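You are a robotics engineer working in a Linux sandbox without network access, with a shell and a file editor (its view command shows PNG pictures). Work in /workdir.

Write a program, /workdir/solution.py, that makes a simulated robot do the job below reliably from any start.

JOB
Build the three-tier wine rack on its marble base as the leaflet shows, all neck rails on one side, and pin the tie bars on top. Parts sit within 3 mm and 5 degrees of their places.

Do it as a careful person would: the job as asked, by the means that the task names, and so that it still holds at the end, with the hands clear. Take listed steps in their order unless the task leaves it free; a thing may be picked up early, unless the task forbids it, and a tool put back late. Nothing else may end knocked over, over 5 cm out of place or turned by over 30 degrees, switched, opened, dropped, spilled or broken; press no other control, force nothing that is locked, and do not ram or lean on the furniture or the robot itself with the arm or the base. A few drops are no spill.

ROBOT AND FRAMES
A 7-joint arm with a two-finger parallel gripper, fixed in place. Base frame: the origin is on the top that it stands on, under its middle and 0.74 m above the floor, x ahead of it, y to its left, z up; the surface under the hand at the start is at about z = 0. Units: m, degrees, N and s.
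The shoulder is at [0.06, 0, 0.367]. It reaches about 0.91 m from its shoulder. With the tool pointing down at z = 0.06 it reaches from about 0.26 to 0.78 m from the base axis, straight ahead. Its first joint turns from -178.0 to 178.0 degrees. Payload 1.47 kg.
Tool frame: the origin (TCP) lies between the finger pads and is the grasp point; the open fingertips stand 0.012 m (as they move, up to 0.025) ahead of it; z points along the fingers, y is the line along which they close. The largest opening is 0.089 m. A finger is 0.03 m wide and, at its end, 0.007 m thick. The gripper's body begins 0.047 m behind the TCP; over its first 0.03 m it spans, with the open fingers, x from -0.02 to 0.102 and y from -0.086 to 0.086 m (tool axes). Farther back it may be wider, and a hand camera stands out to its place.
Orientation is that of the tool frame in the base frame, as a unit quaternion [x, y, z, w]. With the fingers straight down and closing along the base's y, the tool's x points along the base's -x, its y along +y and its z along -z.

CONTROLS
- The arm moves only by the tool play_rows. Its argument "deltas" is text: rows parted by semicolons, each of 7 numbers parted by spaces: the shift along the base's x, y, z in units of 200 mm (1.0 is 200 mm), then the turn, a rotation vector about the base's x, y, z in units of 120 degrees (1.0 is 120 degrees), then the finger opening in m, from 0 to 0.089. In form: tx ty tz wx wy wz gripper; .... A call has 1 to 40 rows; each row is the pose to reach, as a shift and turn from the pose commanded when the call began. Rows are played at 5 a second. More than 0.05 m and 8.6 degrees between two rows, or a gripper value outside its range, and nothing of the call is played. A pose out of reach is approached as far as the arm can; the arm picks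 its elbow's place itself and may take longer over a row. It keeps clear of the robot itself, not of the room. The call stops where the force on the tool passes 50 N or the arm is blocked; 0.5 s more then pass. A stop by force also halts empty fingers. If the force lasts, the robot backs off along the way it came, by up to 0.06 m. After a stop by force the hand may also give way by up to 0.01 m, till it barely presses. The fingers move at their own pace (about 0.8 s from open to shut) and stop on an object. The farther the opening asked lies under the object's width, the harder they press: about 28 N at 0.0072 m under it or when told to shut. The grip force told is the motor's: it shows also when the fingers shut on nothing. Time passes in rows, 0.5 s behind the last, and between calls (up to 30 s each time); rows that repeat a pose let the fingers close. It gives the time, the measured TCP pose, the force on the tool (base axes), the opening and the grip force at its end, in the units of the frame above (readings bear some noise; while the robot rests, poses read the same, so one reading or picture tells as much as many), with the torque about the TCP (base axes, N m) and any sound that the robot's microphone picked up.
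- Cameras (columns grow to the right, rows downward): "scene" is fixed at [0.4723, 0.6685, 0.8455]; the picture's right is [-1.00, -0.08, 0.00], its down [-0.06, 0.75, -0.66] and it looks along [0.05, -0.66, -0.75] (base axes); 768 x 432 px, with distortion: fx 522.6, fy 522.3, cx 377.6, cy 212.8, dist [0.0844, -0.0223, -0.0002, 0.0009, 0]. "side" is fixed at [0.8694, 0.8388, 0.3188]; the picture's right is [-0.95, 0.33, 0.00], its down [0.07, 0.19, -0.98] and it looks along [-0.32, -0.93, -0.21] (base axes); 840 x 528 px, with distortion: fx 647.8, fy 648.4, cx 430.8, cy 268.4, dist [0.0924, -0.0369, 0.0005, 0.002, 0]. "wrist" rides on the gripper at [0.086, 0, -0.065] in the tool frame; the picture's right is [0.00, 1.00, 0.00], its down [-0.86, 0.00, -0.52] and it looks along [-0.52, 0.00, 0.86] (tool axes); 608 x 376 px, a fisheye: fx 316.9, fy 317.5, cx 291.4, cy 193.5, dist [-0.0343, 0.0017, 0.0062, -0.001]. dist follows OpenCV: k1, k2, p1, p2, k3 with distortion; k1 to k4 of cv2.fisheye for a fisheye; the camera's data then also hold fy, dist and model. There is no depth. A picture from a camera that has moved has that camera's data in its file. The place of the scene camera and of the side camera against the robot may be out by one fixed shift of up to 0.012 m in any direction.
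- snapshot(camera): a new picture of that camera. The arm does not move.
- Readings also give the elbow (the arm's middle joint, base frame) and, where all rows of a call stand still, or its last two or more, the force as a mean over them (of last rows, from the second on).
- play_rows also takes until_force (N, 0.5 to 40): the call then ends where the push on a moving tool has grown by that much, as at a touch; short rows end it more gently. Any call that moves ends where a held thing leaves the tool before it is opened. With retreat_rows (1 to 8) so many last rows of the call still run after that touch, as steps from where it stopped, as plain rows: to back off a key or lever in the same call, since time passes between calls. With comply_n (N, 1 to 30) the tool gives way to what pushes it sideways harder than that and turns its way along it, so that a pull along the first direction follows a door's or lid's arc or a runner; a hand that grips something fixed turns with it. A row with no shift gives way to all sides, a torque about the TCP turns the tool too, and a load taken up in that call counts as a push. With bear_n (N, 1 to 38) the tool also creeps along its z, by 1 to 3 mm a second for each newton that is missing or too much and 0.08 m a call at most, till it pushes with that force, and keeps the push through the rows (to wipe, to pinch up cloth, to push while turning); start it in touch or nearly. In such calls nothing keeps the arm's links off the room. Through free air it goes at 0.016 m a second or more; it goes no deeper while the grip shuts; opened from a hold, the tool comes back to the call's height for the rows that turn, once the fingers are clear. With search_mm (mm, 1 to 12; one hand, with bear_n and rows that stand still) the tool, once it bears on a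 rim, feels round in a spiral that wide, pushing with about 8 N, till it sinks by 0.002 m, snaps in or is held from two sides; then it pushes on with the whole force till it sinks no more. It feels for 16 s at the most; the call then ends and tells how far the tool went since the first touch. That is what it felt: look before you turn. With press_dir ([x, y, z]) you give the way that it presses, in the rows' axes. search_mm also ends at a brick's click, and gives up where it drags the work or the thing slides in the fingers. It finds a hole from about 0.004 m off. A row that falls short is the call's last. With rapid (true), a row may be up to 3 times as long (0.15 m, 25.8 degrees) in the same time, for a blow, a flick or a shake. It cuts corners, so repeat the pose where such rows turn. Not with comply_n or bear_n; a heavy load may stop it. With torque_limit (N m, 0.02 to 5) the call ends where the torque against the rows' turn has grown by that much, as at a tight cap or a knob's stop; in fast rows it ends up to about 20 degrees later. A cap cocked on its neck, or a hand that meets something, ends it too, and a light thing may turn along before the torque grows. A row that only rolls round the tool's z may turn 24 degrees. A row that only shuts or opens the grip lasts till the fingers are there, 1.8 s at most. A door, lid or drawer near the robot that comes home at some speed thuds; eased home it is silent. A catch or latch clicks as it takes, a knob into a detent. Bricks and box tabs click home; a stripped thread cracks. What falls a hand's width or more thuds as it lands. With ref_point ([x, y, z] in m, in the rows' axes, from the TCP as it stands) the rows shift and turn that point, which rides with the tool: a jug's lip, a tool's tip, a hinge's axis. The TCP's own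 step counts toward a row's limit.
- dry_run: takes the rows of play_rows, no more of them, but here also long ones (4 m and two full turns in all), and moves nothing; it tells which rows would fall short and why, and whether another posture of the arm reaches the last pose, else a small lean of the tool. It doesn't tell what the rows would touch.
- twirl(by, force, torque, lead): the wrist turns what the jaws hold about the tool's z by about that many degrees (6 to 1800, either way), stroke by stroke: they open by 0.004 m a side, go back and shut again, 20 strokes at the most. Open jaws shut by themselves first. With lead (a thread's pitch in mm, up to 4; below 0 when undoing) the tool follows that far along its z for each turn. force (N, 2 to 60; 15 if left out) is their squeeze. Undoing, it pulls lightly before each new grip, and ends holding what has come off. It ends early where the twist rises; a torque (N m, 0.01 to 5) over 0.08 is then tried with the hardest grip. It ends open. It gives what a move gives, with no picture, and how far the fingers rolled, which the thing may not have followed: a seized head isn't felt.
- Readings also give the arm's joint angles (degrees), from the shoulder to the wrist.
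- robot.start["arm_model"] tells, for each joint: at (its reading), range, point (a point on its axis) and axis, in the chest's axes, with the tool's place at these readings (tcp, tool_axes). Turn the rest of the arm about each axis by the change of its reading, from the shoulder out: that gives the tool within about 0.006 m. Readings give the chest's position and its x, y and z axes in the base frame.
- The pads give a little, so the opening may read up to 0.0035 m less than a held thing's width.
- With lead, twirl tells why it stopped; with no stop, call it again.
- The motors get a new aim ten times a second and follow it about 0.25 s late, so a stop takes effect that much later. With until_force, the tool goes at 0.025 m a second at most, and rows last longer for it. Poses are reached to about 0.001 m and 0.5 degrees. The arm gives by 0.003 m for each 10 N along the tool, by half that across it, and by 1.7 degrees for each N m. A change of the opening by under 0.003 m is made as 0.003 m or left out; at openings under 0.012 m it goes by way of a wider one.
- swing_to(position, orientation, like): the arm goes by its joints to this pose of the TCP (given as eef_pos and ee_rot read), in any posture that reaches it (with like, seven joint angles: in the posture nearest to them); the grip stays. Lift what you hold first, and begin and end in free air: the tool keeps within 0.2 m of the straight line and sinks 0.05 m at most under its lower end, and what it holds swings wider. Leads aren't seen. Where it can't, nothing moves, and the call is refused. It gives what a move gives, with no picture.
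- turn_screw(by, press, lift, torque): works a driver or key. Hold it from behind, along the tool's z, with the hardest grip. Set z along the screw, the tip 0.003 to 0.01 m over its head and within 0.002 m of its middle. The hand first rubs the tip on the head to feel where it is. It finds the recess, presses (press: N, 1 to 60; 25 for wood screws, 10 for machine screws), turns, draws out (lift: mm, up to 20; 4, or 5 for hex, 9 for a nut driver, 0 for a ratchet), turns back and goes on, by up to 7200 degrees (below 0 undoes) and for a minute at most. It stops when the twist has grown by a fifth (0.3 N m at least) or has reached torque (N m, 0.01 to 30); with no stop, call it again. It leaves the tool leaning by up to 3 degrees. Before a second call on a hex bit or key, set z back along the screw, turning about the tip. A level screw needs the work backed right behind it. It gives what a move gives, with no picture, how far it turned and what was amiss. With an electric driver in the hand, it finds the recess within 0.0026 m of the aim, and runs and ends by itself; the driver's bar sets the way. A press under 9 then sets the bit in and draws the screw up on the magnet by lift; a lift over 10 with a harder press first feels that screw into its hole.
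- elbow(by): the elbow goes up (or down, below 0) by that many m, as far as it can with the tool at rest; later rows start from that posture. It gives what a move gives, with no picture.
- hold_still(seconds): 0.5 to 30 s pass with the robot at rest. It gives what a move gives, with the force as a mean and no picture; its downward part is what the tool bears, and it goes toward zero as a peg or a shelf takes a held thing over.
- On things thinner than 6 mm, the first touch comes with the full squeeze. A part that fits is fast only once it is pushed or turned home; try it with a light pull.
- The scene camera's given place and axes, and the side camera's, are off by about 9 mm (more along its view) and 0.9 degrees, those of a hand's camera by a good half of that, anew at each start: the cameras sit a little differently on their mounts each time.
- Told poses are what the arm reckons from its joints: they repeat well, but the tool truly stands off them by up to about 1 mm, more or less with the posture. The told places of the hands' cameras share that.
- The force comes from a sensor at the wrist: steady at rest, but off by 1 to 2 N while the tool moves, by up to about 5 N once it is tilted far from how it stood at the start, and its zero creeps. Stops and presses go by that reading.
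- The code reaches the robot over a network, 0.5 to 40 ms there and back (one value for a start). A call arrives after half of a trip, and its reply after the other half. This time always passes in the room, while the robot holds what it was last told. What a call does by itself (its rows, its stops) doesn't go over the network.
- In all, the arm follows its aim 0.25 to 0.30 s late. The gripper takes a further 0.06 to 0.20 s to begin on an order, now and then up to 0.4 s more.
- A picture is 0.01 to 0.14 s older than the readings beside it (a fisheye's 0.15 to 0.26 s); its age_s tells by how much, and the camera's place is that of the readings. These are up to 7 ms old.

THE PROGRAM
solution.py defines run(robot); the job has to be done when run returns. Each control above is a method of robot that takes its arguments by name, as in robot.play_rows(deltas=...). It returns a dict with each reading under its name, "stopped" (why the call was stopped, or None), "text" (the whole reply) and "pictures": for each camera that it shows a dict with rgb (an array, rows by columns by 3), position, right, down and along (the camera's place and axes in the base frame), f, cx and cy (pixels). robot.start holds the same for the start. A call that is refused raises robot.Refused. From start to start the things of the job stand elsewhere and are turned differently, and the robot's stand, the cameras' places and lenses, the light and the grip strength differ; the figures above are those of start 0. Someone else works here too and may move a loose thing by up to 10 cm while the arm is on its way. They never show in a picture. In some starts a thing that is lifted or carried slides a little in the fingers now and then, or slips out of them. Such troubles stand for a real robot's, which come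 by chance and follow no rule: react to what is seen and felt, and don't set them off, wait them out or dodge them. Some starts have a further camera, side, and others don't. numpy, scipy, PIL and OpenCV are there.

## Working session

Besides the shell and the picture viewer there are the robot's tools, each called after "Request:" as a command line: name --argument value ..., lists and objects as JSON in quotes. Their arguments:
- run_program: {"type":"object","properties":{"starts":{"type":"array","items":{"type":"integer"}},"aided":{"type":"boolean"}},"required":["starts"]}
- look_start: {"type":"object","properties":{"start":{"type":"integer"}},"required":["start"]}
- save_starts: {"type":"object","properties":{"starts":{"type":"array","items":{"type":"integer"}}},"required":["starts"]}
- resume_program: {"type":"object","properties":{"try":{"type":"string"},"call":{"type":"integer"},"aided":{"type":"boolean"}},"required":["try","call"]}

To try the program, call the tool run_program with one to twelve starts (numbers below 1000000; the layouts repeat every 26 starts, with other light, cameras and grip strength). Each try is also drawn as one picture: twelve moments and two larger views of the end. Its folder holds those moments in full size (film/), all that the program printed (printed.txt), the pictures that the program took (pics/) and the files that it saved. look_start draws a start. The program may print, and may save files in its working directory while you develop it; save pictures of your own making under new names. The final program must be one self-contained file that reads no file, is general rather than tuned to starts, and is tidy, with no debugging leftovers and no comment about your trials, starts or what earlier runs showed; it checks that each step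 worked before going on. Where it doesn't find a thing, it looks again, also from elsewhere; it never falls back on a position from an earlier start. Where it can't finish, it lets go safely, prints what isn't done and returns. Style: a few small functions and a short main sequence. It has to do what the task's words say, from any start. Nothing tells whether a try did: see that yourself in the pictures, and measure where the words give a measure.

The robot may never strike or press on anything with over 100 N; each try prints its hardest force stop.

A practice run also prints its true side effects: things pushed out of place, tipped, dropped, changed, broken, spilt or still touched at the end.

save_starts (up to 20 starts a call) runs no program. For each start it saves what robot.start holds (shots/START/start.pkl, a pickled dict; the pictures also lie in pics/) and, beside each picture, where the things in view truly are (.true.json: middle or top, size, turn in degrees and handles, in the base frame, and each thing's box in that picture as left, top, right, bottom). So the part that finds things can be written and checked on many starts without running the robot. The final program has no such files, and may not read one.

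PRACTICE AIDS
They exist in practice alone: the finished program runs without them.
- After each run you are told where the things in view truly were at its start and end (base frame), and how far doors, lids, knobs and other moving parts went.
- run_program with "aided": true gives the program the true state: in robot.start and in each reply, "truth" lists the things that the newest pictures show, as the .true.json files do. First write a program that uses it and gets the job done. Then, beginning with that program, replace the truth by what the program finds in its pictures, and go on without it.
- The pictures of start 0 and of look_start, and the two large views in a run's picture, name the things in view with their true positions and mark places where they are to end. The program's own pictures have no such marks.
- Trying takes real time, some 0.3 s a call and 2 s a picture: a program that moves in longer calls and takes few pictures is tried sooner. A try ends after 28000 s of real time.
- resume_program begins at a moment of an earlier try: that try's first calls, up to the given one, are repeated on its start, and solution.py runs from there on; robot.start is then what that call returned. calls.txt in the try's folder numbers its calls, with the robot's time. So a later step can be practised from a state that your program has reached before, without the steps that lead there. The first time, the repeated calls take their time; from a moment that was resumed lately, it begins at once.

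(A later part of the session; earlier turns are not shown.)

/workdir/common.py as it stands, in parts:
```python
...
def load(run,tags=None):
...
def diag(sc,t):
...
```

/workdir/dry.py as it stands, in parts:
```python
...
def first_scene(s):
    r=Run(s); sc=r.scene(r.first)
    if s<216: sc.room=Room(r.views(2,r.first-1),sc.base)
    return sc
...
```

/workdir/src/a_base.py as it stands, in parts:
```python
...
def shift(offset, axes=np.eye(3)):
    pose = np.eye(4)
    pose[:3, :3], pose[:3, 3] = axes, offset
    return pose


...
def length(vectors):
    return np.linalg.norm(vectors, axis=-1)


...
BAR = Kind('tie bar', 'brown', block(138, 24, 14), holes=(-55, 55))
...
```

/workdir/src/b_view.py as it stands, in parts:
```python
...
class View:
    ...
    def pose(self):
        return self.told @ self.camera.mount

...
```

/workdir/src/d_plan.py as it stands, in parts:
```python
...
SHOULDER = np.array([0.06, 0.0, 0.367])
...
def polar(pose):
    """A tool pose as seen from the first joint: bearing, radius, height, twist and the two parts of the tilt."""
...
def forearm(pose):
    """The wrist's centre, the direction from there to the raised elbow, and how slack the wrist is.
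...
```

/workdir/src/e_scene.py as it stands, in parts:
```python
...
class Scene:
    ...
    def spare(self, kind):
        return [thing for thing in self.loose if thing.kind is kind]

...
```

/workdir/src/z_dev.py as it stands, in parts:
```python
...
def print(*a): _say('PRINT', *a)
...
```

```bash
cd /workdir && grep -h -E "pick tie" runs/*_start240/trace.txt runs/*_start214/trace.txt | head; diff src_v3/d_plan.py src/d_plan.py | head -120; cat > t21.py <<'E'
from dry import *
sc=first_scene(240)
t=min(sc.spare(BAR),key=lambda t:length(t.middle))
print(t.pose.round(3)); diag(sc,t)
E
python3 t21.py
```

```text
 261  502.1  pick tie bar (158.1 -92.8 7.0) up 1.00 cost 3.29 pitch 20 tip (-50.5 0.0 8.4) open 0.039 aside (6.9 -39.4) az -56 r 0.18 z 0.03 tw -31
 438  946.5  pick tie bar (111.8 -474.6 7.0) up 1.00 cost 0.76 pitch 0 tip (0.0 -0.0 5.0) open 0.039 aside (0.0 0.0) az -83 r 0.48 z 0.03 tw 88
 457  983.1  pick tie bar (256.5 -76.5 7.0) up 1.00 cost 1.60 pitch 0 tip (0.0 0.0 5.0) open 0.039 aside (6.9 -39.4) az -21 r 0.21 z 0.03 tw -69
 479 1026.2  pick tie bar (281.2 -116.8 7.0) up 1.00 cost 1.04 pitch 0 tip (0.0 0.0 5.0) open 0.039 aside (0.0 0.0) az -27 r 0.25 z 0.03 tw -26
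8,9c8,10
< STAND = [Thing(Kind('plate', 'black', block(434, 350, 36)), shift([-0.08, 0.0425, 0.066])),
<          Thing(Kind('pedestal', 'black', lathe((135, 0), (135, 15)), is_round=True), np.eye(4))]
---
> NO_LOAD = np.zeros((0, 3))
> PLATE = Thing(Kind('mounting plate', 'black', block(434, 350, 36)), shift([-0.08, 0.0425, 0.066]))
> PEDESTAL = Thing(Kind('pedestal', 'black', lathe((135, 0), (135, 15)), is_round=True), np.eye(4))
66c67
<     if not (0.148 < span < 0.641 and abs(twist) < 140 and -150 < bearing < 125):
---
>     if not (0.148 < span < 0.641 and slack < 2.1 and abs(twist) < 140 and -150 < bearing < 125):
125c126
<         bare = largest_patch((table > 0.45) & (length(grid - STAND[0].middle) > 0.3))
---
>         bare = largest_patch((table > 0.45) & (length(grid - PLATE.middle) > 0.3))
128,129c129
<         on_base = (np.abs(apply(inv(base.pose), grid)) < BASE.size / 2 + 0.02).all(-1)
<         covered = largest_patch((pale > 0.3) & (table < 0.04) & ~on_base & (grow(~top, 4) == 0))
---
>         paper = largest_patch((pale > 0.3) & (table < 0.04) & ~self.footprint([base]) & (grow(~top, 4) == 0))
131,132c131,132
<         across *= np.sign(across @ (grid[covered].mean(0) - grid[top].mean(0))[:2])
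<         self.leaflet = find_leaflet(views, grid[covered], heading(across))
---
>         across *= np.sign(across @ (grid[paper].mean(0) - grid[top].mean(0))[:2])
>         self.leaflet = find_leaflet(views, grid[paper], heading(across))
136a137,147
>         self.failed_grasps = []
> 
>     def footprint(self, things):
>         canvas = np.zeros((round(2 * self.HALF / self.CELL),) * 2, np.uint8)
>         for thing in things:
>             paint(canvas, (apply(thing.pose, thing.kind.rings)[..., :2] + self.HALF) / self.CELL)
>         return grow(canvas, 5) > 0
> 
>     def account_for(self, things):
>         """Takes known things off the map of clutter, as they will not stay there."""
>         self.clutter = self.distances((self.clutter < 0) & ~self.footprint(things))
152c163
<         things = [*STAND, room.wall, room.sill, room.leaflet, *things]
---
>         things = [PLATE, PEDESTAL, room.wall, room.sill, room.leaflet, *things]
158c169,170
<     def distance(self, points):
---
>     def distances(self, points):
>         """From each of the points (rows) to each of the things (columns)."""
160,161c172
<         squares = np.maximum(np.sqrt(beyond[:, ::3] + beyond[:, 1::3]) - self.radii, 0) ** 2 + beyond[:, 2::3]
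<         return np.sqrt(squares.min(1))
---
>         return np.sqrt(np.maximum(np.sqrt(beyond[:, ::3] + beyond[:, 1::3]) - self.radii, 0) ** 2 + beyond[:, 2::3])
163c174
<     def clearance(self, pose, opening, load=np.zeros((0, 3))):
---
>     def clearance(self, pose, opening, load=NO_LOAD):
166c177
<         return np.min(np.minimum(self.distance(balls), balls[:, 2] + 0.001) - balls[:, 3])
---
>         return min(np.min(self.distances(balls).T - balls[:, 3]), 1.6 * np.min(balls[:, 2] - balls[:, 3]))
197c208,210
< ASIDES = [np.zeros(3)] + [far * turn(2, angle)[:3, 0] for far in (0.04, 0.08) for angle in range(-120, 121, 40)]
---
> ASIDES = [far * turn(2, angle)[:3, 0] for far in (0.04, 0.08) for angle in range(-120, 121, 40)]
> STROKES = [0.06 * turn(2, angle)[:3, 0] for angle in range(0, 360, 15)]
> SWERVES = [[]] + [[0.022 * UP, 0.035 * UP + aside] for aside in ASIDES] + [[0.012 * UP + aside] for aside in ASIDES]
205c218
<     aside: np.ndarray  # how far the hand swerves on its way in and out
---
>     swerve: list  # the corners of the hand's way in and out, from the grasp
230c243,244
<         spots = {POST: product([0], (57, 66), [0]), PIN: product((0, -6, 6), (37, 33), [0])}[kind]
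---
>         spots = [(0, z, 0) for z in {POST: (57, 66), PIN: (37, 33)}[kind]]
>         holds = product(PITCHES + STEEP_PITCHES, (0, -8, 8), (3, 5, 9, 17))
238,240c252,256
<     ways = [(0.015 * (abs(pitch) + abs(x) + roll) + 3 / (depth + 4), abs(x) * MM,
<              rolled(kind, roll) @ shift([x * MM, 0, z * MM]) @ DOWN @ turn(1, pitch) @ shift(UP * (depth * MM - FINGERTIP)))
<             for (x, z, roll), pitch, depth in product(spots, PITCHES + STEEP_PITCHES * kind.is_round, (-1.5, 2, 5, 9, 17))]
---
>         holds = product(PITCHES, [0], (-1.5, 2, 5, 9, 17))
>     ways = [(0.015 * (abs(pitch) + abs(x) + roll + 2 * abs(side)) + 3 / (depth + 4), abs(x) * MM,
>              rolled(kind, roll) @ shift([x * MM, 0, z * MM]) @ DOWN @ turn(1, pitch)
>              @ shift([side * MM, 0, depth * MM - FINGERTIP]))
>             for (x, z, roll), (pitch, side, depth) in product(spots, holds)]
248c264
< def way_out(thing, pose, aside):
---
> def way_out(thing, pose, swerve):
250,251c266,280
<     swerve = [shift(0.022 * UP) @ pose, shift(0.035 * UP + aside) @ pose] if aside.any() else []
<     return [pose, *swerve, shift(max(LIFT, thing.points[:, 2].max() + 0.05 - pose[2, 3]) * UP + aside) @ pose]
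---
>     offsets = [np.zeros(3), *swerve]
>     offsets.append(offsets[-1] * FLAT + max(LIFT, thing.points[:, 2].max() + 0.05 - pose[2, 3]) * UP)
>     return [shift(offset) @ pose for offset in offsets]
> 
> 
> def is_passable(way, opening, load, others, everything):
>     """Whether the open hand gets in this way and the load out; going straight up, it may graze what it touches now."""
>     gaps = others.distances(apply(way[0], load)).min(0)
>     for step in route(way, 0.025):
>         upward = length((step - way[0])[:2, 3]) < MM
>         limits = np.where(gaps > 0.004, 0.003, gaps - upward)
>         if (strain(step) == np.inf or everything.clearance(step, opening) < 0.0015
>                 or np.any(others.distances(apply(step, load)).min(0) <= limits)):
>             return False
>     return True
254c283
< def can_rise(pose, opening, load, obstacles):
---
> def can_rise(pose, opening, load, obstacles, margin=0.008):
257c286
<     return any(all(strain(step) < np.inf and obstacles.clearance(step, opening, load) > 0.008
---
>     return any(all(strain(step) < np.inf and obstacles.clearance(step, opening, load) > margin
261,262c290,291
< def best_pick(thing, grip, others, everything):
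<     """The best plan to take a thing with this grip or a like one, or None."""
---
[[-0.044 -0.999  0.     0.158]
 [ 0.999 -0.044  0.    -0.093]
 [ 0.     0.     1.     0.   ]
 [ 0.     0.     0.     1.   ]]
tie bar [ 0.158 -0.093  0.007] {'strain': 3238, 'clear mounting plate': 262, 'clear table': 16, 'clear post holder': 21, 'clear post': 63} (np.float64(-0.0097), [-50.93, 0.16, 0.02, -36.57, 0.31, 0.42])
```

```bash
cd /workdir && cat > t22.py <<'E'
from dev import *
import os
rows=[]
for d in sorted(glob.glob('runs/01[2-9]_*/log.pkl')):
    try: L=pickle.load(open(d,'rb'))['log']
    except Exception as e: continue
    for e in L:
        if e[0]=='call' and e[2]=='play_rows':
            r=e[4]; P=shift(r['eef_pos'],Rotation.from_quat(r['ee_rot']).as_matrix())
            c,_,sl=forearm(P); sp=length(c-SHOULDER); bad=any(k.startswith('out of reach') for k in r)
            if sl>1.6 or sp<0.19 or bad: rows.append((d[5:-8],e[1],'BAD' if bad else '',round(sl,2),round(sp,3),np.round(polar(P),2).tolist(),r['joint angles']))
last=None
for r in rows:
    k=(r[0],r[2],round(r[3],1),round(r[4],2))
    if k!=last and r[5][2]<0.3: print(*r)
    last=k
E
python3 t22.py | cut -c1-170
```

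```text
013_start220 153  0 0.174 [-42.91, 0.25, 0.13, 20.65, -0.0, 0.0] [6.1, -26.2, -62.5, 170.1, -47.9, 32.0, 11.7]
013_start220 158  1.32 0.152 [-43.18, 0.21, 0.05, 21.39, 0.0, -0.0] [-13.6, 12.3, -8.3, 167.7, 85.1, 1.7, -85.0]
013_start220 159  1.74 0.161 [-43.43, 0.21, 0.03, 21.64, 0.0, -0.0] [-10.5, 21.6, -11.9, 160.5, 111.3, 4.6, -111.2]
013_start220 161  0 0.172 [-42.9, 0.25, 0.13, 21.11, 0.0, -0.0] [-2.7, -22.1, -52.1, 171.5, -38.7, 27.9, 4.4]
013_start221 73  0 0.147 [-17.84, 0.22, 0.13, -31.71, 0.0, -0.01] [-7.3, -22.6, -16.3, 178.1, -14.9, 24.1, 40.8]
013_start221 76  1.6 0.173 [-17.84, 0.22, 0.03, -31.19, -0.0, 0.0] [-24.8, 19.0, 13.7, 172.6, 23.2, -11.9, 14.4]
013_start221 79  0 0.15 [-17.98, 0.22, 0.13, -31.05, 0.0, 0.01] [0.8, -23.6, -27.5, 177.1, -24.4, 26.7, 46.3]
013_start221 93  0 0.186 [-21.8, 0.26, 0.13, -24.36, -0.0, 0.0] [-12.2, -13.5, -11.8, 170.9, -7.6, 22.5, 29.6]
013_start221 94  0 0.153 [-21.93, 0.23, 0.13, -24.22, -0.0, 0.0] [-14.4, -20.8, -11.0, 177.1, -10.0, 23.8, 30.7]
013_start221 97  1.29 0.152 [-13.43, 0.21, 0.05, -32.73, -0.0, 0.0] [-17.9, 8.5, 10.8, 177.0, 18.5, -5.4, 20.5]
013_start221 98  1.69 0.161 [-12.42, 0.21, 0.03, -33.74, -0.0, 0.0] [-19.6, 18.5, 12.3, 175.3, 17.0, -13.7, 21.6]
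013_start221 100  0 0.152 [-21.77, 0.23, 0.13, -24.38, 0.0, -0.0] [-8.0, -22.3, -20.2, 177.0, -17.9, 25.0, 35.7]
013_start221 356  0 0.182 [-47.46, 0.26, 0.13, 46.54, -0.0, -0.0] [67.8, 46.2, -98.9, 165.8, 68.5, 49.9, -92.7]
013_start222 88  0 0.165 [-67.4, 0.21, 0.13, 42.95, -0.12, 0.13] [-74.2, -22.1, 14.2, 174.9, -1.0, 34.6, -36.0]
013_start222 91  0.96 0.182 [-67.46, 0.21, 0.03, 42.98, -0.12, 0.13] [-82.5, 16.4, 5.3, 165.5, -66.7, 10.7, 14.1]
013_start222 94  0 0.165 [-67.37, 0.21, 0.13, 42.78, -0.12, 0.13] [-76.6, -22.4, 17.9, 174.9, 0.9, 34.7, -36.8]
013_start223 199  1.6 0.48 [-42.38, 0.62, 0.03, 44.99, 0.56, -0.55] [-60.4, 52.9, 13.6, 99.4, 86.7, 26.2, -137.3]
013_start223 397  0 0.166 [-29.45, 0.24, 0.13, 31.05, 0.0, 0.0] [-22.3, -18.7, -9.7, 174.6, -7.0, 24.2, -26.7]
013_start223 400  1.24 0.182 [-28.59, 0.24, 0.05, 27.9, 0.0, -0.01] [-29.3, 12.6, 4.6, 171.4, 13.3, -4.3, -37.4]
013_start223 402  0 0.168 [-28.84, 0.24, 0.13, 28.27, 0.01, 0.0] [-17.8, -18.2, -14.8, 174.2, -10.8, 24.0, -21.4]
013_start223 426  0 0.165 [-29.44, 0.24, 0.13, 30.36, -0.0, -0.0] [-19.8, -18.9, -13.1, 174.9, -10.7, 23.9, -23.4]
013_start223 454  0 0.166 [-29.43, 0.24, 0.13, 30.34, -0.0, 0.0] [-21.2, -18.8, -11.0, 174.7, -8.9, 24.0, -24.4]
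013_start223 457  1.22 0.183 [-29.0, 0.24, 0.05, 28.42, -0.0, -0.0] [-28.3, 12.6, 3.5, 171.2, 13.3, -3.9, -37.6]
013_start223 459  0 0.169 [-28.7, 0.24, 0.13, 28.01, 0.0, 0.01] [-19.3, -18.2, -12.6, 174.3, -9.5, 24.0, -21.9]
013_start223 508  0 0.176 [-30.98, 0.25, 0.16, 10.11, -0.0, -0.0] [-11.8, -28.5, -24.8, 172.2, -20.3, 35.7, 3.8]
013_start223 509  0 0.171 [-30.98, 0.25, 0.13, 10.0, -0.0, -0.0] [-10.5, -17.7, -26.8, 173.3, -20.1, 23.8, 3.3]
013_start224 45  1.61 0.337 [-38.27, 0.5, 0.1, 32.21, 0.28, -0.45] [-39.9, 25.3, 2.7, 129.6, 94.6, 14.4, -123.1]
013_start224 46  1.86 0.347 [-38.21, 0.5, 0.06, 32.27, 0.28, -0.45] [-39.4, 31.4, 1.9, 126.1, 104.1, 15.1, -133.3]
013_start224 49  1.62 0.336 [-38.16, 0.5, 0.1, 32.22, 0.29, -0.45] [-39.3, 25.1, 2.1, 129.7, 94.7, 14.7, -123.0]
013_start224 61  1.64 0.321 [-25.99, 0.45, 0.05, 19.83, 0.12, -0.33] [-28.3, 30.8, 9.8, 130.2, 98.8, -0.2, -113.3]
013_start224 312  2.8 0.319 [3.33, 0.52, 0.13, 21.67, 0.29, -0.73] [-46.8, 40.1, 40.1, 144.3, -12.4, -31.3, -34.1]
013_start224 317  3.32 0.361 [3.17, 0.52, 0.03, 22.2, 0.29, -0.73] [-33.7, 57.1, 24.0, 134.4, -20.3, -41.6, -32.0]
013_start224 320  2.78 0.319 [3.19, 0.52, 0.13, 22.18, 0.29, -0.73] [-41.0, 37.5, 31.8, 143.5, -22.4, -32.1, -23.1]
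013_start224 335  2.15 0.383 [-6.2, 0.61, 0.2, 0.24, -0.0, -0.79] [-11.5, 26.6, 7.9, 130.9, 10.0, -22.9, -10.9]
013_start224 346  1.73 0.399 [-60.33, 0.53, 0.04, -128.5, 0.62, -0.49] [-47.4, 44.1, -25.4, 119.5, 104.4, 53.7, 32.1]
013_start226 305  0 0.165 [-14.85, 0.24, 0.13, -71.91, 0.0, -0.0] [-2.9, -18.2, -16.2, 174.7, -12.7, 23.4, 80.1]
013_start226 306  0 0.166 [-14.87, 0.24, 0.13, -71.89, 0.0, -0.0] [-2.9, -18.2, -16.2, 174.7, -12.7, 23.3, 80.2]
013_start226 309  1.48 0.188 [-14.72, 0.24, 0.03, -72.04, 0.0, -0.0] [-19.3, 19.2, 10.5, 169.8, 21.6, -9.3, 56.0]
013_start226 312  0 0.165 [-14.92, 0.24, 0.13, -72.08, 0.0, -0.0] [8.5, -19.7, -31.5, 174.1, -24.7, 25.0, 88.2]
013_start227 152  1.85 0.318 [-17.01, 0.49, 0.13, 44.03, 0.54, -0.57] [-36.7, 20.1, 10.9, 135.0, 97.1, 31.5, -144.2]
013_start227 155  2.47 0.354 [-17.03, 0.48, 0.03, 43.84, 0.56, -0.56] [-37.1, 38.6, 9.8, 126.7, 108.9, 33.1, -162.1]
013_start227 158  1.84 0.318 [-17.04, 0.48, 0.13, 43.85, 0.56, -0.56] [-36.9, 20.2, 10.6, 135.1, 96.7, 32.3, -143.9]
013_start227 159  1.68 0.318 [-17.49, 0.49, 0.14, 44.29, 0.56, -0.56] [-37.0, 17.9, 10.3, 135.5, 93.6, 32.7, -140.2]
015_start230 319  0 0.156 [28.18, 0.23, 0.13, -13.0, 0.0, -0.0] [9.1, -21.5, 26.9, 175.9, 23.3, 25.3, -2.2]
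015_start230 324  1.31 0.153 [20.33, 0.21, 0.05, -4.7, 0.0, 0.0] [21.0, 11.7, -19.2, 170.7, -67.7, -4.3, 54.2]
015_start230 325  1.72 0.163 [19.13, 0.21, 0.03, -3.5, 0.0, 0.0] [51.0, 29.1, -45.4, 168.1, -66.3, -22.4, 58.4]
015_start230 327  0 0.158 [27.97, 0.23, 0.13, -12.57, -0.0, 0.0] [95.2, 23.4, -81.1, 151.5, -134.6, -33.3, 139.2]
015_start230 339 BAD 0 0.498 [-22.91, 0.58, 0.08, 86.92, 0.0, -0.02] [-15.7, 83.7, -42.1, 27.9, -136.3, -74.5, 81.4]
015_start230 345 BAD 0 0.388 [-24.2, 0.54, 0.24, -49.87, 0.0, -0.35] [22.4, 76.6, -96.7, 99.5, -88.1, -82.6, 175.1]
015_start230 351  2.44 0.231 [-24.14, 0.46, 0.23, 0.01, 0.0, -0.79] [86.7, -3.9, -108.3, 162.0, 9.0, -28.7, -8.7]
015_start230 352  3.6 0.262 [-24.27, 0.46, 0.12, 0.02, -0.0, -0.79] [114.5, -41.7, -134.5, 154.6, 20.5, -55.9, -35.2]
015_start230 353  3.94 0.287 [-24.15, 0.46, 0.08, 0.02, 0.0, -0.79] [118.4, -52.8, -141.0, 150.0, 15.3, -62.1, -36.5]
015_start230 356  3.62 0.263 [-24.16, 0.46, 0.12, 0.03, 0.0, -0.79] [114.8, -42.2, -134.9, 154.4, 20.2, -56.2, -35.2]
015_start231 50  1.92 0.292 [52.56, 0.43, 0.06, 2.65, 0.02, -0.35] [55.2, 28.0, -6.6, 149.7, -15.7, -18.4, 10.5]
015_start231 107  0 0.158 [-16.47, 0.19, 0.13, -18.47, 0.05, 0.17] [-20.0, -24.2, 2.0, 176.3, 5.8, 37.7, 11.8]
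015_start231 110  0.63 0.15 [-5.8, 0.18, 0.06, -29.14, 0.09, 0.15] [-12.6, 4.1, 11.4, 176.4, 32.3, 9.5, 1.4]
015_start231 111  1.05 0.159 [-4.55, 0.18, 0.03, -30.39, 0.09, 0.15] [-19.6, 15.0, 21.6, 173.3, 44.5, 1.1, -7.8]
015_start231 113  0 0.156 [-16.48, 0.19, 0.13, -18.46, 0.06, 0.17] [-18.7, -24.5, -0.1, 176.6, 4.8, 37.6, 12.0]
015_start232 73  0 0.15 [-18.93, 0.19, 0.13, 90.56, -0.52, 0.0] [-4.1, -19.3, 11.3, 176.2, -36.0, 42.1, -34.5]
015_start232 76  0.4 0.151 [-13.68, 0.15, 0.05, 85.31, -0.53, 0.04] [-8.6, 9.3, 14.0, 171.7, -69.4, 32.0, 3.6]
015_start232 77  0.78 0.162 [-13.01, 0.15, 0.03, 84.47, -0.52, 0.04] [-7.1, 18.5, 11.7, 168.1, -79.4, 32.0, 14.0]
015_start232 79  0 0.149 [-18.62, 0.19, 0.13, 90.08, -0.53, -0.0] [-4.2, -19.5, 12.0, 176.4, -36.0, 42.0, -33.8]
015_start232 249  1.65 0.165 [-63.28, 0.32, 0.15, 45.34, 0.56, -0.55] [-30.3, -10.5, -51.1, 165.6, 92.1, 31.6, -150.5]
015_start232 254  2.94 0.211 [-63.4, 0.32, 0.05, 45.46, 0.56, -0.55] [-36.6, 29.6, -42.1, 157.8, 116.4, 62.3, -168.8]
015_start232 255  2.95 0.211 [-63.39, 0.32, 0.05, 45.44, 0.56, -0.55] [-36.6, 29.5, -42.1, 157.8, 116.4, 62.3, -168.8]
015_start232 256  2.9 0.212 [-63.41, 0.32, 0.05, 45.98, 0.57, -0.55] [-36.7, 29.7, -42.2, 157.6, 115.8, 62.4, -168.9]
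015_start232 257  1.58 0.168 [-63.48, 0.32, 0.15, 46.05, 0.57, -0.55] [-30.9, -10.2, -50.7, 165.3, 91.0, 32.2, -149.9]
015_start233 406  0 0.176 [19.58, 0.12, 0.16, -19.7, 0.17, 0.49] [8.5, -25.6, 2.5, 172.7, 7.0, 62.6, 5.6]
015_start234 304  0 0.164 [-40.9, 0.24, 0.13, -82.64, -0.0, 0.0] [-20.1, -19.5, -28.1, 174.4, -22.4, 24.6, 97.3]
015_start234 309  1.29 0.153 [-34.69, 0.21, 0.05, -88.84, -0.0, 0.0] [-35.3, 11.1, 18.6, 171.2, 65.0, -3.9, 41.6]
015_start234 310  1.71 0.162 [-33.71, 0.21, 0.03, -89.83, 0.0, 0.0] [-67.0, 29.5, 46.8, 168.0, 67.8, -22.8, 33.4]
015_start234 312  0 0.163 [-40.65, 0.24, 0.13, -82.89, -0.0, -0.0] [-106.5, 23.8, 79.9, 150.4, 134.1, -33.8, -43.4]
015_start234 339  2.43 0.232 [-59.87, 0.46, 0.23, -0.04, 0.0, -0.79] [-134.4, 30.9, 90.0, 155.8, 51.9, -42.0, -57.1]
015_start234 340  3.6 0.262 [-59.93, 0.46, 0.12, -0.08, -0.0, -0.79] [-113.0, 54.1, 59.0, 152.8, 28.1, -61.5, -52.9]
015_start234 341  3.98 0.291 [-59.9, 0.46, 0.07, -0.11, -0.0, -0.79] [-108.8, 65.0, 50.6, 147.9, 19.6, -66.7, -53.8]
015_start234 344  3.67 0.265 [-59.91, 0.46, 0.12, 0.01, 0.0, -0.79] [-112.3, 56.0, 57.8, 152.2, 26.9, -62.6, -53.3]
015_start236 126  0 0.187 [-39.99, 0.22, 0.13, -0.55, 0.0, 0.18] [-58.8, -18.0, 22.2, 170.6, 12.1, 36.9, -8.1]
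015_start236 130  0.52 0.16 [-40.15, 0.18, 0.06, -0.36, 0.01, 0.17] [-62.6, 4.5, 18.3, 175.7, -10.7, 10.3, 7.0]
015_start236 131  0.93 0.166 [-40.15, 0.18, 0.03, -0.39, 0.0, 0.18] [-49.7, 14.3, -0.9, 173.4, -31.1, 2.6, 21.2]
015_start236 133  0 0.188 [-40.13, 0.22, 0.13, -0.89, 0.01, 0.18] [-63.6, -18.4, 27.6, 170.3, 15.1, 37.2, -9.9]
015_start236 347  0 0.183 [-57.96, 0.26, 0.13, 72.33, 0.0, -0.0] [-17.0, -19.1, -51.0, 170.0, -34.5, 26.5, -49.1]
015_start236 367  0 0.167 [-55.46, 0.24, 0.13, 75.86, -0.0, 0.0] [-22.4, -21.5, -43.7, 173.1, -34.0, 27.1, -53.5]
015_start236 373  1.47 0.19 [-55.68, 0.24, 0.03, 76.07, -0.0, 0.0] [-63.7, 21.3, 20.7, 166.0, 51.9, -9.4, -116.2]
015_start236 375  0 0.166 [-55.7, 0.24, 0.13, 75.98, -0.0, -0.0] [-23.0, -21.0, -43.3, 173.2, -34.0, 26.3, -53.6]
015_start237 92  0 0.167 [21.67, 0.2, 0.13, -68.82, 0.32, 0.13] [-34.8, -26.1, 50.0, 171.1, 49.6, 51.1, 17.0]
015_start237 97  0.68 0.156 [31.64, 0.18, 0.06, -79.41, 0.34, 0.07] [4.8, 7.0, 21.0, 171.4, 64.2, 18.4, 9.6]
015_start237 98  1.1 0.164 [32.77, 0.18, 0.03, -80.54, 0.34, 0.06] [6.3, 16.5, 21.2, 167.4, 77.9, 13.6, -3.5]
015_start237 100  0 0.167 [21.44, 0.2, 0.13, -69.11, 0.32, 0.13] [-0.2, -19.6, 10.4, 173.4, 30.5, 41.5, 31.2]
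015_start237 201  0 0.188 [73.24, 0.28, 0.16, -60.44, -0.15, -0.09] [67.0, -18.7, 11.0, 170.2, -13.7, 24.2, 77.0]
015_start237 338  0 0.162 [14.53, 0.24, 0.13, 83.66, 0.0, 0.0] [46.4, -23.0, -43.5, 174.0, -35.1, 27.7, -60.9]
015_start237 344  1.3 0.157 [22.47, 0.22, 0.05, 75.72, 0.0, 0.0] [30.0, 12.0, 11.3, 168.8, 73.9, -2.3, -131.0]
015_start237 345  1.69 0.166 [23.43, 0.22, 0.03, 74.76, 0.0, 0.0] [42.5, 21.9, -0.4, 158.3, 113.6, 0.4, -169.7]
015_start237 347  0 0.16 [14.67, 0.24, 0.13, 83.52, 0.0, -0.0] [50.1, -24.2, -48.3, 173.8, -39.4, 28.7, -57.9]
015_start240 299  1.84 0.202 [-23.66, 0.37, 0.13, -10.42, -0.08, -0.43] [42.8, 9.0, -63.8, 167.8, -5.6, -16.3, 20.7]
015_start240 304  2.98 0.242 [-23.82, 0.37, 0.04, -10.15, -0.08, -0.43] [13.0, 41.0, -34.7, 159.3, -18.3, -40.5, 40.7]
015_start240 307  1.84 0.202 [-23.74, 0.37, 0.14, -10.24, -0.08, -0.43] [42.1, 8.4, -63.2, 167.9, -4.8, -16.1, 19.6]
015_start240 458  0 0.159 [-29.73, 0.23, 0.13, -61.24, -0.0, 0.0] [3.6, -24.0, -45.6, 174.2, -37.8, 28.5, 85.8]
015_start240 464  1.3 0.153 [-22.02, 0.21, 0.05, -68.87, -0.0, 0.0] [-6.9, 11.7, 5.1, 168.7, 78.9, -1.1, 10.2]
015_start240 465  1.7 0.162 [-21.26, 0.21, 0.03, -69.72, -0.0, 0.0] [-1.2, 21.6, -0.9, 158.7, 115.3, 0.4, -26.3]
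015_start240 467  0 0.157 [-29.74, 0.23, 0.13, -61.23, -0.0, -0.0] [1.9, -23.7, -43.5, 174.6, -36.9, 27.8, 85.4]
015_start240 481  0 0.173 [-27.77, 0.25, 0.13, -27.0, -0.0, -0.0] [-20.8, -15.8, -9.0, 173.3, -6.7, 22.3, 31.5]
015_start252 283  0 0.185 [-15.6, 0.24, 0.13, 108.69, 0.17, 0.06] [-14.8, -14.3, -5.8, 170.6, 16.5, 28.7, -128.3]
016_start254 52  1.74 0.3 [67.54, 0.43, 0.06, 21.64, 0.13, -0.33] [40.6, 29.8, 23.1, 148.5, 5.3, -14.0, -35.3]
016_start256 314  0 0.157 [28.16, 0.23, 0.13, -12.99, 0.0, -0.0] [4.6, -21.9, 33.1, 175.5, 27.9, 25.8, -4.9]
016_start256 319  1.32 0.151 [20.2, 0.21, 0.05, -5.03, 0.0, -0.0] [26.7, 8.8, -12.2, 177.2, -17.5, -6.0, 16.9]
016_start256 320  1.73 0.161 [19.2, 0.21, 0.03, -4.02, -0.0, 0.0] [27.4, 19.1, -12.8, 175.3, -16.5, -14.6, 16.1]
016_start256 322  0 0.156 [27.91, 0.23, 0.13, -12.74, 0.0, -0.0] [17.2, -20.6, 15.4, 176.5, 13.3, 24.0, 4.3]
016_start257 52  1.62 0.281 [52.62, 0.43, 0.09, 2.7, 0.01, -0.35] [52.7, 19.8, -4.5, 151.9, -17.9, -12.2, 11.6]
016_start257 53  1.92 0.291 [52.61, 0.43, 0.06, 2.6, 0.02, -0.35] [54.6, 27.8, -6.3, 149.8, -16.3, -18.4, 10.8]
016_start257 110  0 0.159 [-7.97, 0.19, 0.13, -27.08, 0.08, 0.16] [2.0, -24.6, -17.6, 176.1, -5.9, 37.2, 26.7]
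016_start257 113  0.94 0.174 [-7.95, 0.19, 0.03, -27.1, 0.08, 0.15] [7.3, 15.6, -3.3, 168.1, 61.6, 8.3, -22.8]
016_start257 116  0 0.156 [-8.02, 0.19, 0.13, -27.04, 0.08, 0.15] [6.0, -26.0, -23.6, 176.5, -10.7, 37.3, 29.5]
016_start258 96  0 0.148 [-18.9, 0.18, 0.13, 90.36, -0.53, -0.01] [-0.9, -19.6, 8.0, 176.4, -37.8, 42.8, -32.6]
016_start258 99  0.4 0.152 [-14.03, 0.15, 0.05, 85.16, -0.52, 0.04] [-4.8, 9.1, 9.7, 171.7, -68.4, 31.0, 2.3]
016_start258 100  0.78 0.162 [-13.52, 0.15, 0.03, 84.65, -0.52, 0.05] [-6.2, 18.4, 10.0, 168.0, -79.2, 31.2, 13.3]
016_start258 102  0 0.15 [-19.05, 0.19, 0.13, 90.51, -0.52, -0.0] [-3.7, -18.9, 10.6, 176.0, -36.7, 42.2, -33.7]
016_start260 281  0 0.171 [-40.52, 0.24, 0.17, 96.98, 0.0, 0.0] [-6.1, -37.4, -44.5, 171.8, -37.8, 43.5, -71.1]
016_start260 282  0 0.164 [-40.56, 0.24, 0.13, 97.02, 0.0, -0.0] [-2.9, -23.7, -50.5, 173.0, -39.9, 28.5, -71.0]
016_start260 287  1.32 0.152 [-34.27, 0.21, 0.05, 90.32, -0.0, -0.0] [-17.8, 11.8, 4.1, 168.2, 81.2, -1.0, -151.2]
016_start260 288  1.73 0.162 [-33.55, 0.21, 0.03, 89.6, -0.0, -0.0] [6.0, 22.1, -17.7, 161.1, 109.4, 6.8, -176.2]
016_start260 290  0 0.164 [-40.32, 0.24, 0.13, 96.37, -0.0, -0.0] [87.2, 34.9, -110.6, 170.8, 58.4, 38.9, -135.2]
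016_start261 353  1.79 0.312 [-4.72, 0.47, 0.12, 133.76, -0.57, -0.55] [-136.3, -25.4, 140.5, 136.1, -90.8, 22.8, -32.7]
016_start262 86  0 0.184 [-40.21, 0.22, 0.13, -0.3, 0.0, 0.17] [-61.3, -19.2, 25.2, 171.1, 14.4, 37.2, -9.9]
016_start262 92  0.51 0.16 [-39.98, 0.18, 0.06, -1.14, 0.0, 0.18] [-65.9, 4.8, 20.9, 175.7, -13.3, 10.4, 9.4]
016_start262 93  0.92 0.166 [-39.76, 0.18, 0.03, -1.26, 0.0, 0.18] [-51.9, 14.4, 0.2, 173.0, -36.2, 3.3, 25.6]
016_start262 95  0 0.186 [-39.78, 0.22, 0.13, -1.24, 0.0, 0.18] [-65.8, -19.1, 30.8, 170.5, 17.1, 37.5, -10.9]
016_start262 303  0 0.18 [-57.98, 0.26, 0.13, 71.76, -0.0, 0.0] [-18.0, -19.4, -50.0, 170.4, -34.7, 26.7, -48.4]
016_start263 89  0 0.166 [21.67, 0.2, 0.13, -68.7, 0.32, 0.13] [-111.8, 84.7, 88.4, 168.1, -70.7, 80.3, 100.6]
016_start263 95  0.69 0.155 [31.69, 0.18, 0.06, -79.25, 0.34, 0.07] [-104.0, 79.2, 64.5, 169.0, -93.3, 67.7, 106.7]
016_start263 96  1.12 0.164 [32.97, 0.18, 0.03, -80.53, 0.34, 0.06] [-100.9, 79.8, 57.8, 167.0, -99.6, 65.6, 108.2]
016_start263 98  0 0.167 [21.71, 0.2, 0.13, -69.27, 0.33, 0.12] [-111.8, 80.0, 89.1, 168.4, -68.8, 75.8, 99.7]
016_start263 207  0 0.188 [73.51, 0.28, 0.16, -61.42, -0.15, -0.09] [58.7, -19.5, 21.8, 170.5, -5.2, 23.6, 72.2]
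016_start263 322  0 0.16 [12.64, 0.23, 0.13, 85.55, 0.0, 0.0] [51.0, -25.8, -52.1, 173.5, -42.8, 30.3, -57.6]
016_start263 328  1.3 0.154 [19.76, 0.21, 0.05, 78.27, 0.0, -0.0] [12.0, 9.4, 16.8, 176.0, 28.2, -5.6, -97.7]
016_start263 329  1.71 0.164 [20.85, 0.21, 0.03, 77.34, 0.0, -0.0] [9.0, 19.8, 18.8, 174.2, 25.6, -14.4, -96.4]
016_start263 331  0 0.159 [12.28, 0.24, 0.13, 85.91, -0.0, -0.0] [35.3, -21.4, -31.9, 175.2, -27.3, 25.4, -68.1]
016_start264 417  0 0.168 [-0.35, 0.24, 0.13, 48.36, 0.0, -0.0] [-5.3, -17.4, 6.6, 174.4, 5.1, 23.0, -51.7]
016_start264 420  1.29 0.156 [5.52, 0.22, 0.05, 42.49, 0.0, -0.0] [7.2, 8.8, -3.7, 176.6, -6.1, -5.3, -38.4]
016_start264 421  1.69 0.165 [6.39, 0.21, 0.03, 41.61, 0.0, -0.0] [8.6, 18.5, -3.7, 174.9, -5.2, -13.4, -37.9]
016_start264 423  0 0.168 [-0.47, 0.24, 0.13, 48.48, 0.0, -0.0] [-12.0, -17.7, 15.4, 174.2, 11.8, 23.4, -56.2]
016_start265 57  1.76 0.293 [-33.51, 0.45, 0.11, 31.26, 0.27, -0.44] [-88.0, 30.2, 42.2, 149.5, -14.6, -12.7, -36.3]
016_start265 61  1.9 0.295 [-33.52, 0.45, 0.09, 31.38, 0.27, -0.45] [-84.1, 32.1, 38.4, 149.2, -13.9, -15.5, -37.5]
016_start265 62  2.08 0.302 [-33.47, 0.45, 0.07, 31.34, 0.27, -0.45] [-79.5, 35.9, 33.7, 147.8, -13.0, -18.6, -39.2]
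016_start265 63  1.8 0.293 [-33.56, 0.45, 0.11, 30.71, 0.28, -0.45] [-87.8, 30.5, 41.7, 149.6, -15.4, -13.5, -35.3]
016_start265 65  1.89 0.295 [-33.47, 0.45, 0.1, 31.46, 0.27, -0.45] [-84.1, 31.8, 38.2, 149.2, -14.8, -15.3, -36.7]
016_start265 66  2.17 0.306 [-33.5, 0.45, 0.06, 31.36, 0.27, -0.45] [-77.6, 38.2, 31.5, 146.9, -13.5, -20.5, -39.6]
016_start265 69  1.86 0.293 [-33.46, 0.45, 0.1, 31.33, 0.27, -0.45] [-85.1, 30.9, 39.1, 149.5, -15.7, -14.7, -35.5]
016_start265 327  0 0.155 [-16.57, 0.23, 0.13, -78.05, -0.0, 0.0] [-18.8, -20.5, 3.4, 176.9, 2.3, 23.7, 76.8]
016_start265 331  1.58 0.178 [-16.73, 0.23, 0.03, -77.4, 0.0, -0.0] [-17.0, 18.8, 0.1, 172.4, -0.3, -11.4, 77.4]
016_start265 334  0 0.154 [-16.75, 0.23, 0.13, -77.38, 0.0, -0.0] [-19.8, -20.8, 4.5, 177.2, 4.2, 23.4, 74.6]
016_start265 459  4.58 0.168 [-18.26, 0.35, 0.13, 7.57, 0.11, -0.83] [-39.6, -1.4, 18.9, 164.8, 165.7, 32.1, -174.2]
016_start265 462  4.14 0.217 [-13.17, 0.33, 0.06, 2.75, 0.04, -0.83] [-2.6, 20.1, -10.1, 164.1, 175.2, 52.0, -175.5]
016_start265 463 BAD 4.02 0.218 [-12.62, 0.33, 0.06, 2.2, 0.04, -0.83] [-2.2, 20.4, -9.7, 164.3, 176.0, 52.5, -175.6]
019_start266 245  1.82 0.308 [-97.19, 0.47, 0.12, -133.78, 0.57, -0.55] [-53.0, 33.4, -57.1, 138.6, 106.9, 61.0, 39.0]
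019_start266 264 BAD 0 0.204 [-38.7, 0.14, 0.04, 94.48, 0.05, 0.52] [49.2, 52.7, -65.3, 161.1, 70.2, 64.8, -146.2]
019_start267 105  0.47 0.173 [-32.4, 0.2, 0.06, -16.2, 0.05, 0.17] [-20.3, 5.9, -8.3, 172.6, 22.0, 12.0, -1.8]
019_start267 106  0.85 0.178 [-32.09, 0.19, 0.03, -16.51, 0.05, 0.17] [-29.1, 14.7, 4.6, 170.5, 36.5, 5.2, -12.5]
019_start267 142  1.75 0.187 [-49.83, 0.26, 0.06, -56.28, -0.66, -0.43] [-84.6, 35.4, 55.6, 162.7, -104.7, 73.8, 175.3]
019_start267 143  1.93 0.196 [-49.76, 0.26, 0.04, -56.35, -0.66, -0.43] [-90.0, 49.0, 56.6, 162.0, -111.5, 86.1, 175.2]
019_start267 144  1.95 0.196 [-49.81, 0.26, 0.04, -56.3, -0.66, -0.43] [-90.0, 48.9, 56.6, 162.0, -111.6, 86.1, 175.2]
019_start267 145  0.77 0.18 [-48.75, 0.29, 0.13, -57.51, -0.66, -0.42] [-117.9, 34.0, 90.8, 164.1, -94.0, 76.8, 157.2]
019_start267 165  1.82 0.185 [-49.78, 0.26, 0.06, -56.16, -0.65, -0.44] [-128.0, -48.6, 116.0, 163.1, -75.5, 1.7, 176.2]
019_start267 166  2.07 0.193 [-50.21, 0.26, 0.04, -55.63, -0.65, -0.44] [-126.0, -59.2, 119.4, 162.5, -67.7, -7.0, 175.6]
019_start267 168  0.79 0.179 [-48.56, 0.29, 0.13, -57.45, -0.66, -0.43] [-108.4, -28.7, 87.8, 167.4, -59.4, 18.9, 143.5]
019_start267 182  1.8 0.186 [-49.77, 0.26, 0.06, -56.24, -0.65, -0.44] [-85.9, 36.2, 56.6, 163.1, -105.5, 74.8, 175.4]
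019_start267 183  1.99 0.195 [-49.87, 0.25, 0.04, -56.14, -0.65, -0.44] [-90.5, 49.1, 56.7, 162.3, -112.1, 86.3, 175.2]
019_start267 184  2.0 0.194 [-49.89, 0.25, 0.04, -56.13, -0.65, -0.44] [-90.5, 49.0, 56.7, 162.4, -112.3, 86.2, 175.3]
019_start267 185  0.76 0.18 [-48.67, 0.29, 0.13, -57.34, -0.66, -0.42] [-117.7, 34.5, 90.8, 164.2, -94.3, 77.4, 157.2]
019_start267 205  1.78 0.186 [-49.76, 0.26, 0.06, -56.18, -0.66, -0.44] [-129.0, -47.0, 116.9, 162.9, -76.0, 3.7, 176.2]
019_start267 206  1.96 0.196 [-49.9, 0.25, 0.04, -55.96, -0.66, -0.44] [-127.2, -56.7, 120.4, 162.2, -67.0, -4.0, 174.3]
019_start267 208  0.77 0.181 [-48.55, 0.29, 0.13, -57.56, -0.66, -0.42] [-108.5, -29.1, 88.1, 167.4, -58.2, 18.8, 142.6]
019_start267 224  1.77 0.186 [-49.68, 0.26, 0.06, -56.51, -0.65, -0.43] [-85.3, 35.5, 56.1, 162.9, -105.0, 73.8, 175.4]
019_start267 225  1.97 0.195 [-49.78, 0.26, 0.04, -56.4, -0.65, -0.43] [-90.2, 48.9, 56.7, 162.1, -111.7, 85.9, 175.3]
019_start267 227  0.74 0.181 [-48.69, 0.29, 0.13, -57.5, -0.66, -0.42] [-117.7, 34.9, 90.7, 164.0, -94.1, 77.8, 157.0]
019_start267 242  0.77 0.18 [-48.6, 0.29, 0.13, -57.14, -0.66, -0.42] [-108.6, -23.4, 86.5, 166.4, -65.8, 23.5, 147.2]
019_start267 247  1.76 0.187 [-49.76, 0.26, 0.06, -56.43, -0.65, -0.43] [-128.2, -48.4, 116.3, 163.4, -72.4, 1.9, 173.1]
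019_start267 248  1.97 0.195 [-50.14, 0.25, 0.04, -56.05, -0.66, -0.43] [-126.3, -57.4, 120.6, 163.8, -59.5, -5.6, 167.8]
019_start267 250  0.74 0.181 [-48.61, 0.29, 0.13, -57.4, -0.66, -0.42] [-108.2, -30.3, 88.3, 167.7, -55.4, 17.8, 140.4]
019_start268 368  0 0.168 [-37.93, 0.21, 0.13, 50.15, -0.13, 0.12] [-22.1, -19.8, -14.3, 173.8, -21.6, 34.5, -28.6]
019_start268 372  1.05 0.184 [-38.21, 0.21, 0.03, 49.96, -0.13, 0.11] [-18.8, 17.8, -22.8, 168.4, -44.9, 1.5, -7.8]
019_start268 375  0 0.164 [-38.05, 0.21, 0.13, 49.81, -0.13, 0.11] [-23.9, -20.4, -12.5, 174.5, -21.1, 34.0, -28.7]
019_start268 384  0 0.154 [-0.47, 0.21, 0.13, -67.61, 0.16, 0.07] [-8.7, -22.0, 4.2, 176.7, 20.1, 31.6, 45.6]
019_start268 388  1.27 0.176 [-0.58, 0.21, 0.03, -67.98, 0.16, 0.07] [-3.4, 18.1, 11.1, 163.9, 81.6, 6.2, -5.7]
019_start268 391  0 0.153 [-0.74, 0.21, 0.13, -67.82, 0.16, 0.07] [-7.3, -22.3, 2.0, 176.7, 18.4, 31.5, 46.9]
019_start269 177  2.05 0.371 [46.42, 0.49, 0.03, -49.9, -0.61, -0.51] [83.2, 43.7, -26.8, 123.4, -94.2, 23.6, 160.3]
019_start269 197  2.1 0.273 [-48.23, 0.5, 0.25, -0.62, -0.01, -0.79] [-43.1, 4.6, -5.7, 127.9, -176.1, -2.4, 176.5]
019_start269 480 BAD 1.33 0.267 [-70.56, 0.41, 0.13, -107.72, 0.59, -0.45] [-82.9, 34.8, -20.4, 135.9, -91.1, -53.3, 175.7]
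019_start269 481 BAD 1.37 0.27 [-70.57, 0.42, 0.13, -107.34, 0.58, -0.46] [-85.0, 34.3, -17.9, 135.4, -91.3, -51.9, 175.5]
019_start269 482 BAD 1.31 0.27 [-70.82, 0.42, 0.14, -105.74, 0.58, -0.46] [-74.7, 35.8, -28.3, 135.1, -89.2, -57.1, 175.5]
019_start269 483 BAD 1.21 0.269 [-71.63, 0.42, 0.15, -103.22, 0.56, -0.45] [-68.5, 36.1, -35.4, 135.1, -88.9, -59.9, 175.3]
019_start269 484 BAD 1.12 0.268 [-72.76, 0.42, 0.15, -101.01, 0.55, -0.45] [-63.8, 36.4, -41.3, 135.0, -89.2, -61.8, 175.6]
019_start269 485 BAD 1.01 0.267 [-71.74, 0.42, 0.16, -98.5, 0.54, -0.44] [-56.7, 37.3, -47.5, 134.8, -89.4, -64.1, 175.7]
019_start269 487 BAD 0.93 0.265 [-69.76, 0.42, 0.17, -96.21, 0.53, -0.44] [-48.9, 38.5, -53.9, 135.0, -88.9, -67.1, 175.1]
019_start269 488 BAD 0.83 0.267 [-67.55, 0.42, 0.18, -94.17, 0.51, -0.43] [-41.8, 40.4, -59.2, 134.5, -88.9, -69.7, 175.4]
019_start269 491 BAD 0.64 0.268 [-68.12, 0.42, 0.19, -90.61, 0.5, -0.41] [-35.6, 44.8, -67.3, 133.8, -88.4, -75.0, 175.3]
019_start269 521  2.18 0.232 [52.32, 0.46, 0.25, -0.02, -0.0, -0.79] [136.2, 24.1, -99.7, 155.4, -55.7, -34.6, 56.8]
019_start269 524  1.91 0.234 [52.3, 0.46, 0.27, -0.0, -0.0, -0.79] [145.7, 22.4, -111.2, 153.0, -66.0, -30.8, 64.7]
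019_start270 450  0 0.149 [-29.72, 0.23, 0.13, 38.78, 0.0, -0.0] [18.5, -38.3, -67.7, 173.5, -60.6, 40.9, 0.3]
019_start270 455  1.22 0.167 [-20.66, 0.23, 0.05, 29.26, -0.01, 0.0] [-17.5, 10.5, 9.5, 172.2, 41.0, -3.1, -57.7]
019_start270 456  1.56 0.178 [-19.51, 0.23, 0.03, 28.11, -0.01, 0.0] [-29.3, 20.3, 20.3, 170.2, 38.5, -11.7, -56.6]
019_start270 458  0 0.15 [-29.61, 0.23, 0.13, 38.22, -0.0, -0.0] [-3.9, -24.6, -37.3, 176.5, -33.5, 27.5, -16.8]
019_start271 71  1.82 0.255 [-28.02, 0.38, 0.07, 29.88, 0.17, -0.3] [-81.7, 37.0, 57.9, 150.3, 62.7, -21.4, -100.4]
019_start271 93  0 0.181 [-68.2, 0.2, 0.13, 61.92, -0.31, 0.16] [-66.8, -16.7, 11.9, 171.4, -18.5, 39.5, -33.8]
019_start271 97  0.17 0.182 [-59.07, 0.18, 0.06, 52.32, -0.27, 0.21] [-68.3, 7.6, 12.9, 169.0, -45.1, 23.5, -4.1]
019_start271 98  0.5 0.189 [-58.03, 0.18, 0.03, 51.16, -0.27, 0.22] [-68.3, 16.2, 10.5, 165.6, -59.1, 21.3, 8.2]
019_start271 100  0 0.182 [-67.93, 0.2, 0.13, 61.06, -0.3, 0.17] [-67.9, -16.8, 13.3, 171.2, -17.3, 39.8, -34.1]
019_start271 295  1.69 0.473 [1.93, 0.62, 0.03, -46.93, -0.61, -0.57] [26.8, 53.4, -20.0, 101.3, -85.0, 25.5, 141.7]
019_start271 572  2.02 0.381 [-54.08, 0.61, 0.21, 0.06, 0.0, -0.78] [-53.0, 23.8, -2.2, 131.4, -4.3, -20.2, 4.0]
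019_start272 89  0 0.184 [-45.98, 0.22, 0.13, 24.35, -0.08, 0.16] [-43.9, -16.2, 0.4, 171.1, -6.6, 34.4, -16.2]
019_start272 92  0.64 0.159 [-46.69, 0.18, 0.05, 24.48, -0.07, 0.16] [-43.7, 5.8, -7.3, 175.0, -28.4, 8.9, -0.4]
019_start272 93  1.06 0.166 [-47.04, 0.18, 0.03, 24.83, -0.08, 0.15] [-34.9, 16.1, -18.2, 172.7, -38.3, 0.5, 7.7]
019_start272 94  1.01 0.168 [-47.04, 0.18, 0.03, 24.92, -0.08, 0.16] [-36.9, 15.9, -16.1, 172.4, -37.7, 1.5, 7.1]
019_start272 95  0 0.185 [-45.65, 0.22, 0.13, 23.3, -0.07, 0.16] [-46.5, -16.0, 3.6, 171.0, -4.3, 34.5, -17.1]
019_start272 217  2.03 0.378 [11.74, 0.61, 0.22, 0.31, 0.0, -0.79] [34.3, 26.9, -32.7, 128.1, -41.7, -23.2, 44.2]
019_start272 309  2.11 0.275 [6.02, 0.5, 0.25, 0.06, 0.0, -0.79] [-10.7, 3.4, 17.5, 153.6, 2.9, -22.0, -2.9]
019_start273 68  0 0.154 [-16.8, 0.23, 0.13, -32.74, 0.0, -0.0] [-12.5, -20.4, -6.4, 177.1, -5.3, 23.1, 35.9]
019_start273 71  1.48 0.166 [-15.34, 0.22, 0.04, -33.59, 0.0, 0.01] [-12.2, 14.9, -6.1, 174.5, -10.0, -9.2, 40.6]
019_start273 72  1.8 0.15 [-12.22, 0.2, 0.03, -36.7, 0.0, 0.01] [-8.3, 18.5, -6.1, 177.7, -7.2, -15.8, 41.8]
019_start273 74  0 0.157 [-16.97, 0.23, 0.13, -32.06, 0.0, 0.01] [-27.4, -20.7, 14.6, 176.2, 12.9, 24.7, 23.6]
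019_start273 363  0 0.18 [-47.09, 0.26, 0.13, 46.06, -0.0, -0.0] [-4.9, -20.0, -52.7, 170.2, -37.1, 27.1, -21.0]
019_start274 56  1.76 0.279 [-29.63, 0.41, 0.06, 28.7, 0.17, -0.31] [-44.5, 26.9, 20.4, 136.4, 109.9, -0.4, -136.7]
019_start274 330  0 0.155 [-69.45, 0.2, 0.13, 45.0, -0.12, 0.12] [-19.8, -33.9, -57.5, 173.3, -51.2, 47.9, -3.6]
019_start274 335  1.08 0.177 [-69.36, 0.2, 0.03, 44.91, -0.12, 0.12] [-42.5, 17.4, -23.6, 172.2, -19.1, -0.8, -22.0]
019_start274 338  0 0.157 [-69.45, 0.2, 0.13, 44.64, -0.12, 0.13] [-36.2, -25.4, -37.0, 174.7, -36.0, 39.6, -13.9]
019_start278 265  0 0.185 [-15.37, 0.24, 0.13, 108.46, 0.17, 0.06] [-4.0, -15.0, -18.6, 170.9, 9.1, 28.3, -123.0]
019_start278 266  0 0.186 [-15.39, 0.24, 0.13, 108.49, 0.17, 0.06] [-3.9, -15.0, -18.6, 170.9, 9.1, 28.3, -123.0]
019_start278 271  0 0.184 [-15.66, 0.24, 0.13, 108.75, 0.16, 0.05] [-7.2, -14.9, -14.7, 171.1, 11.0, 27.8, -124.3]
019_start285 84  0 0.178 [42.48, 0.12, 0.04, -42.6, 0.35, 0.39] [24.0, 13.7, 5.6, 171.0, 32.1, 25.3, -2.8]
```

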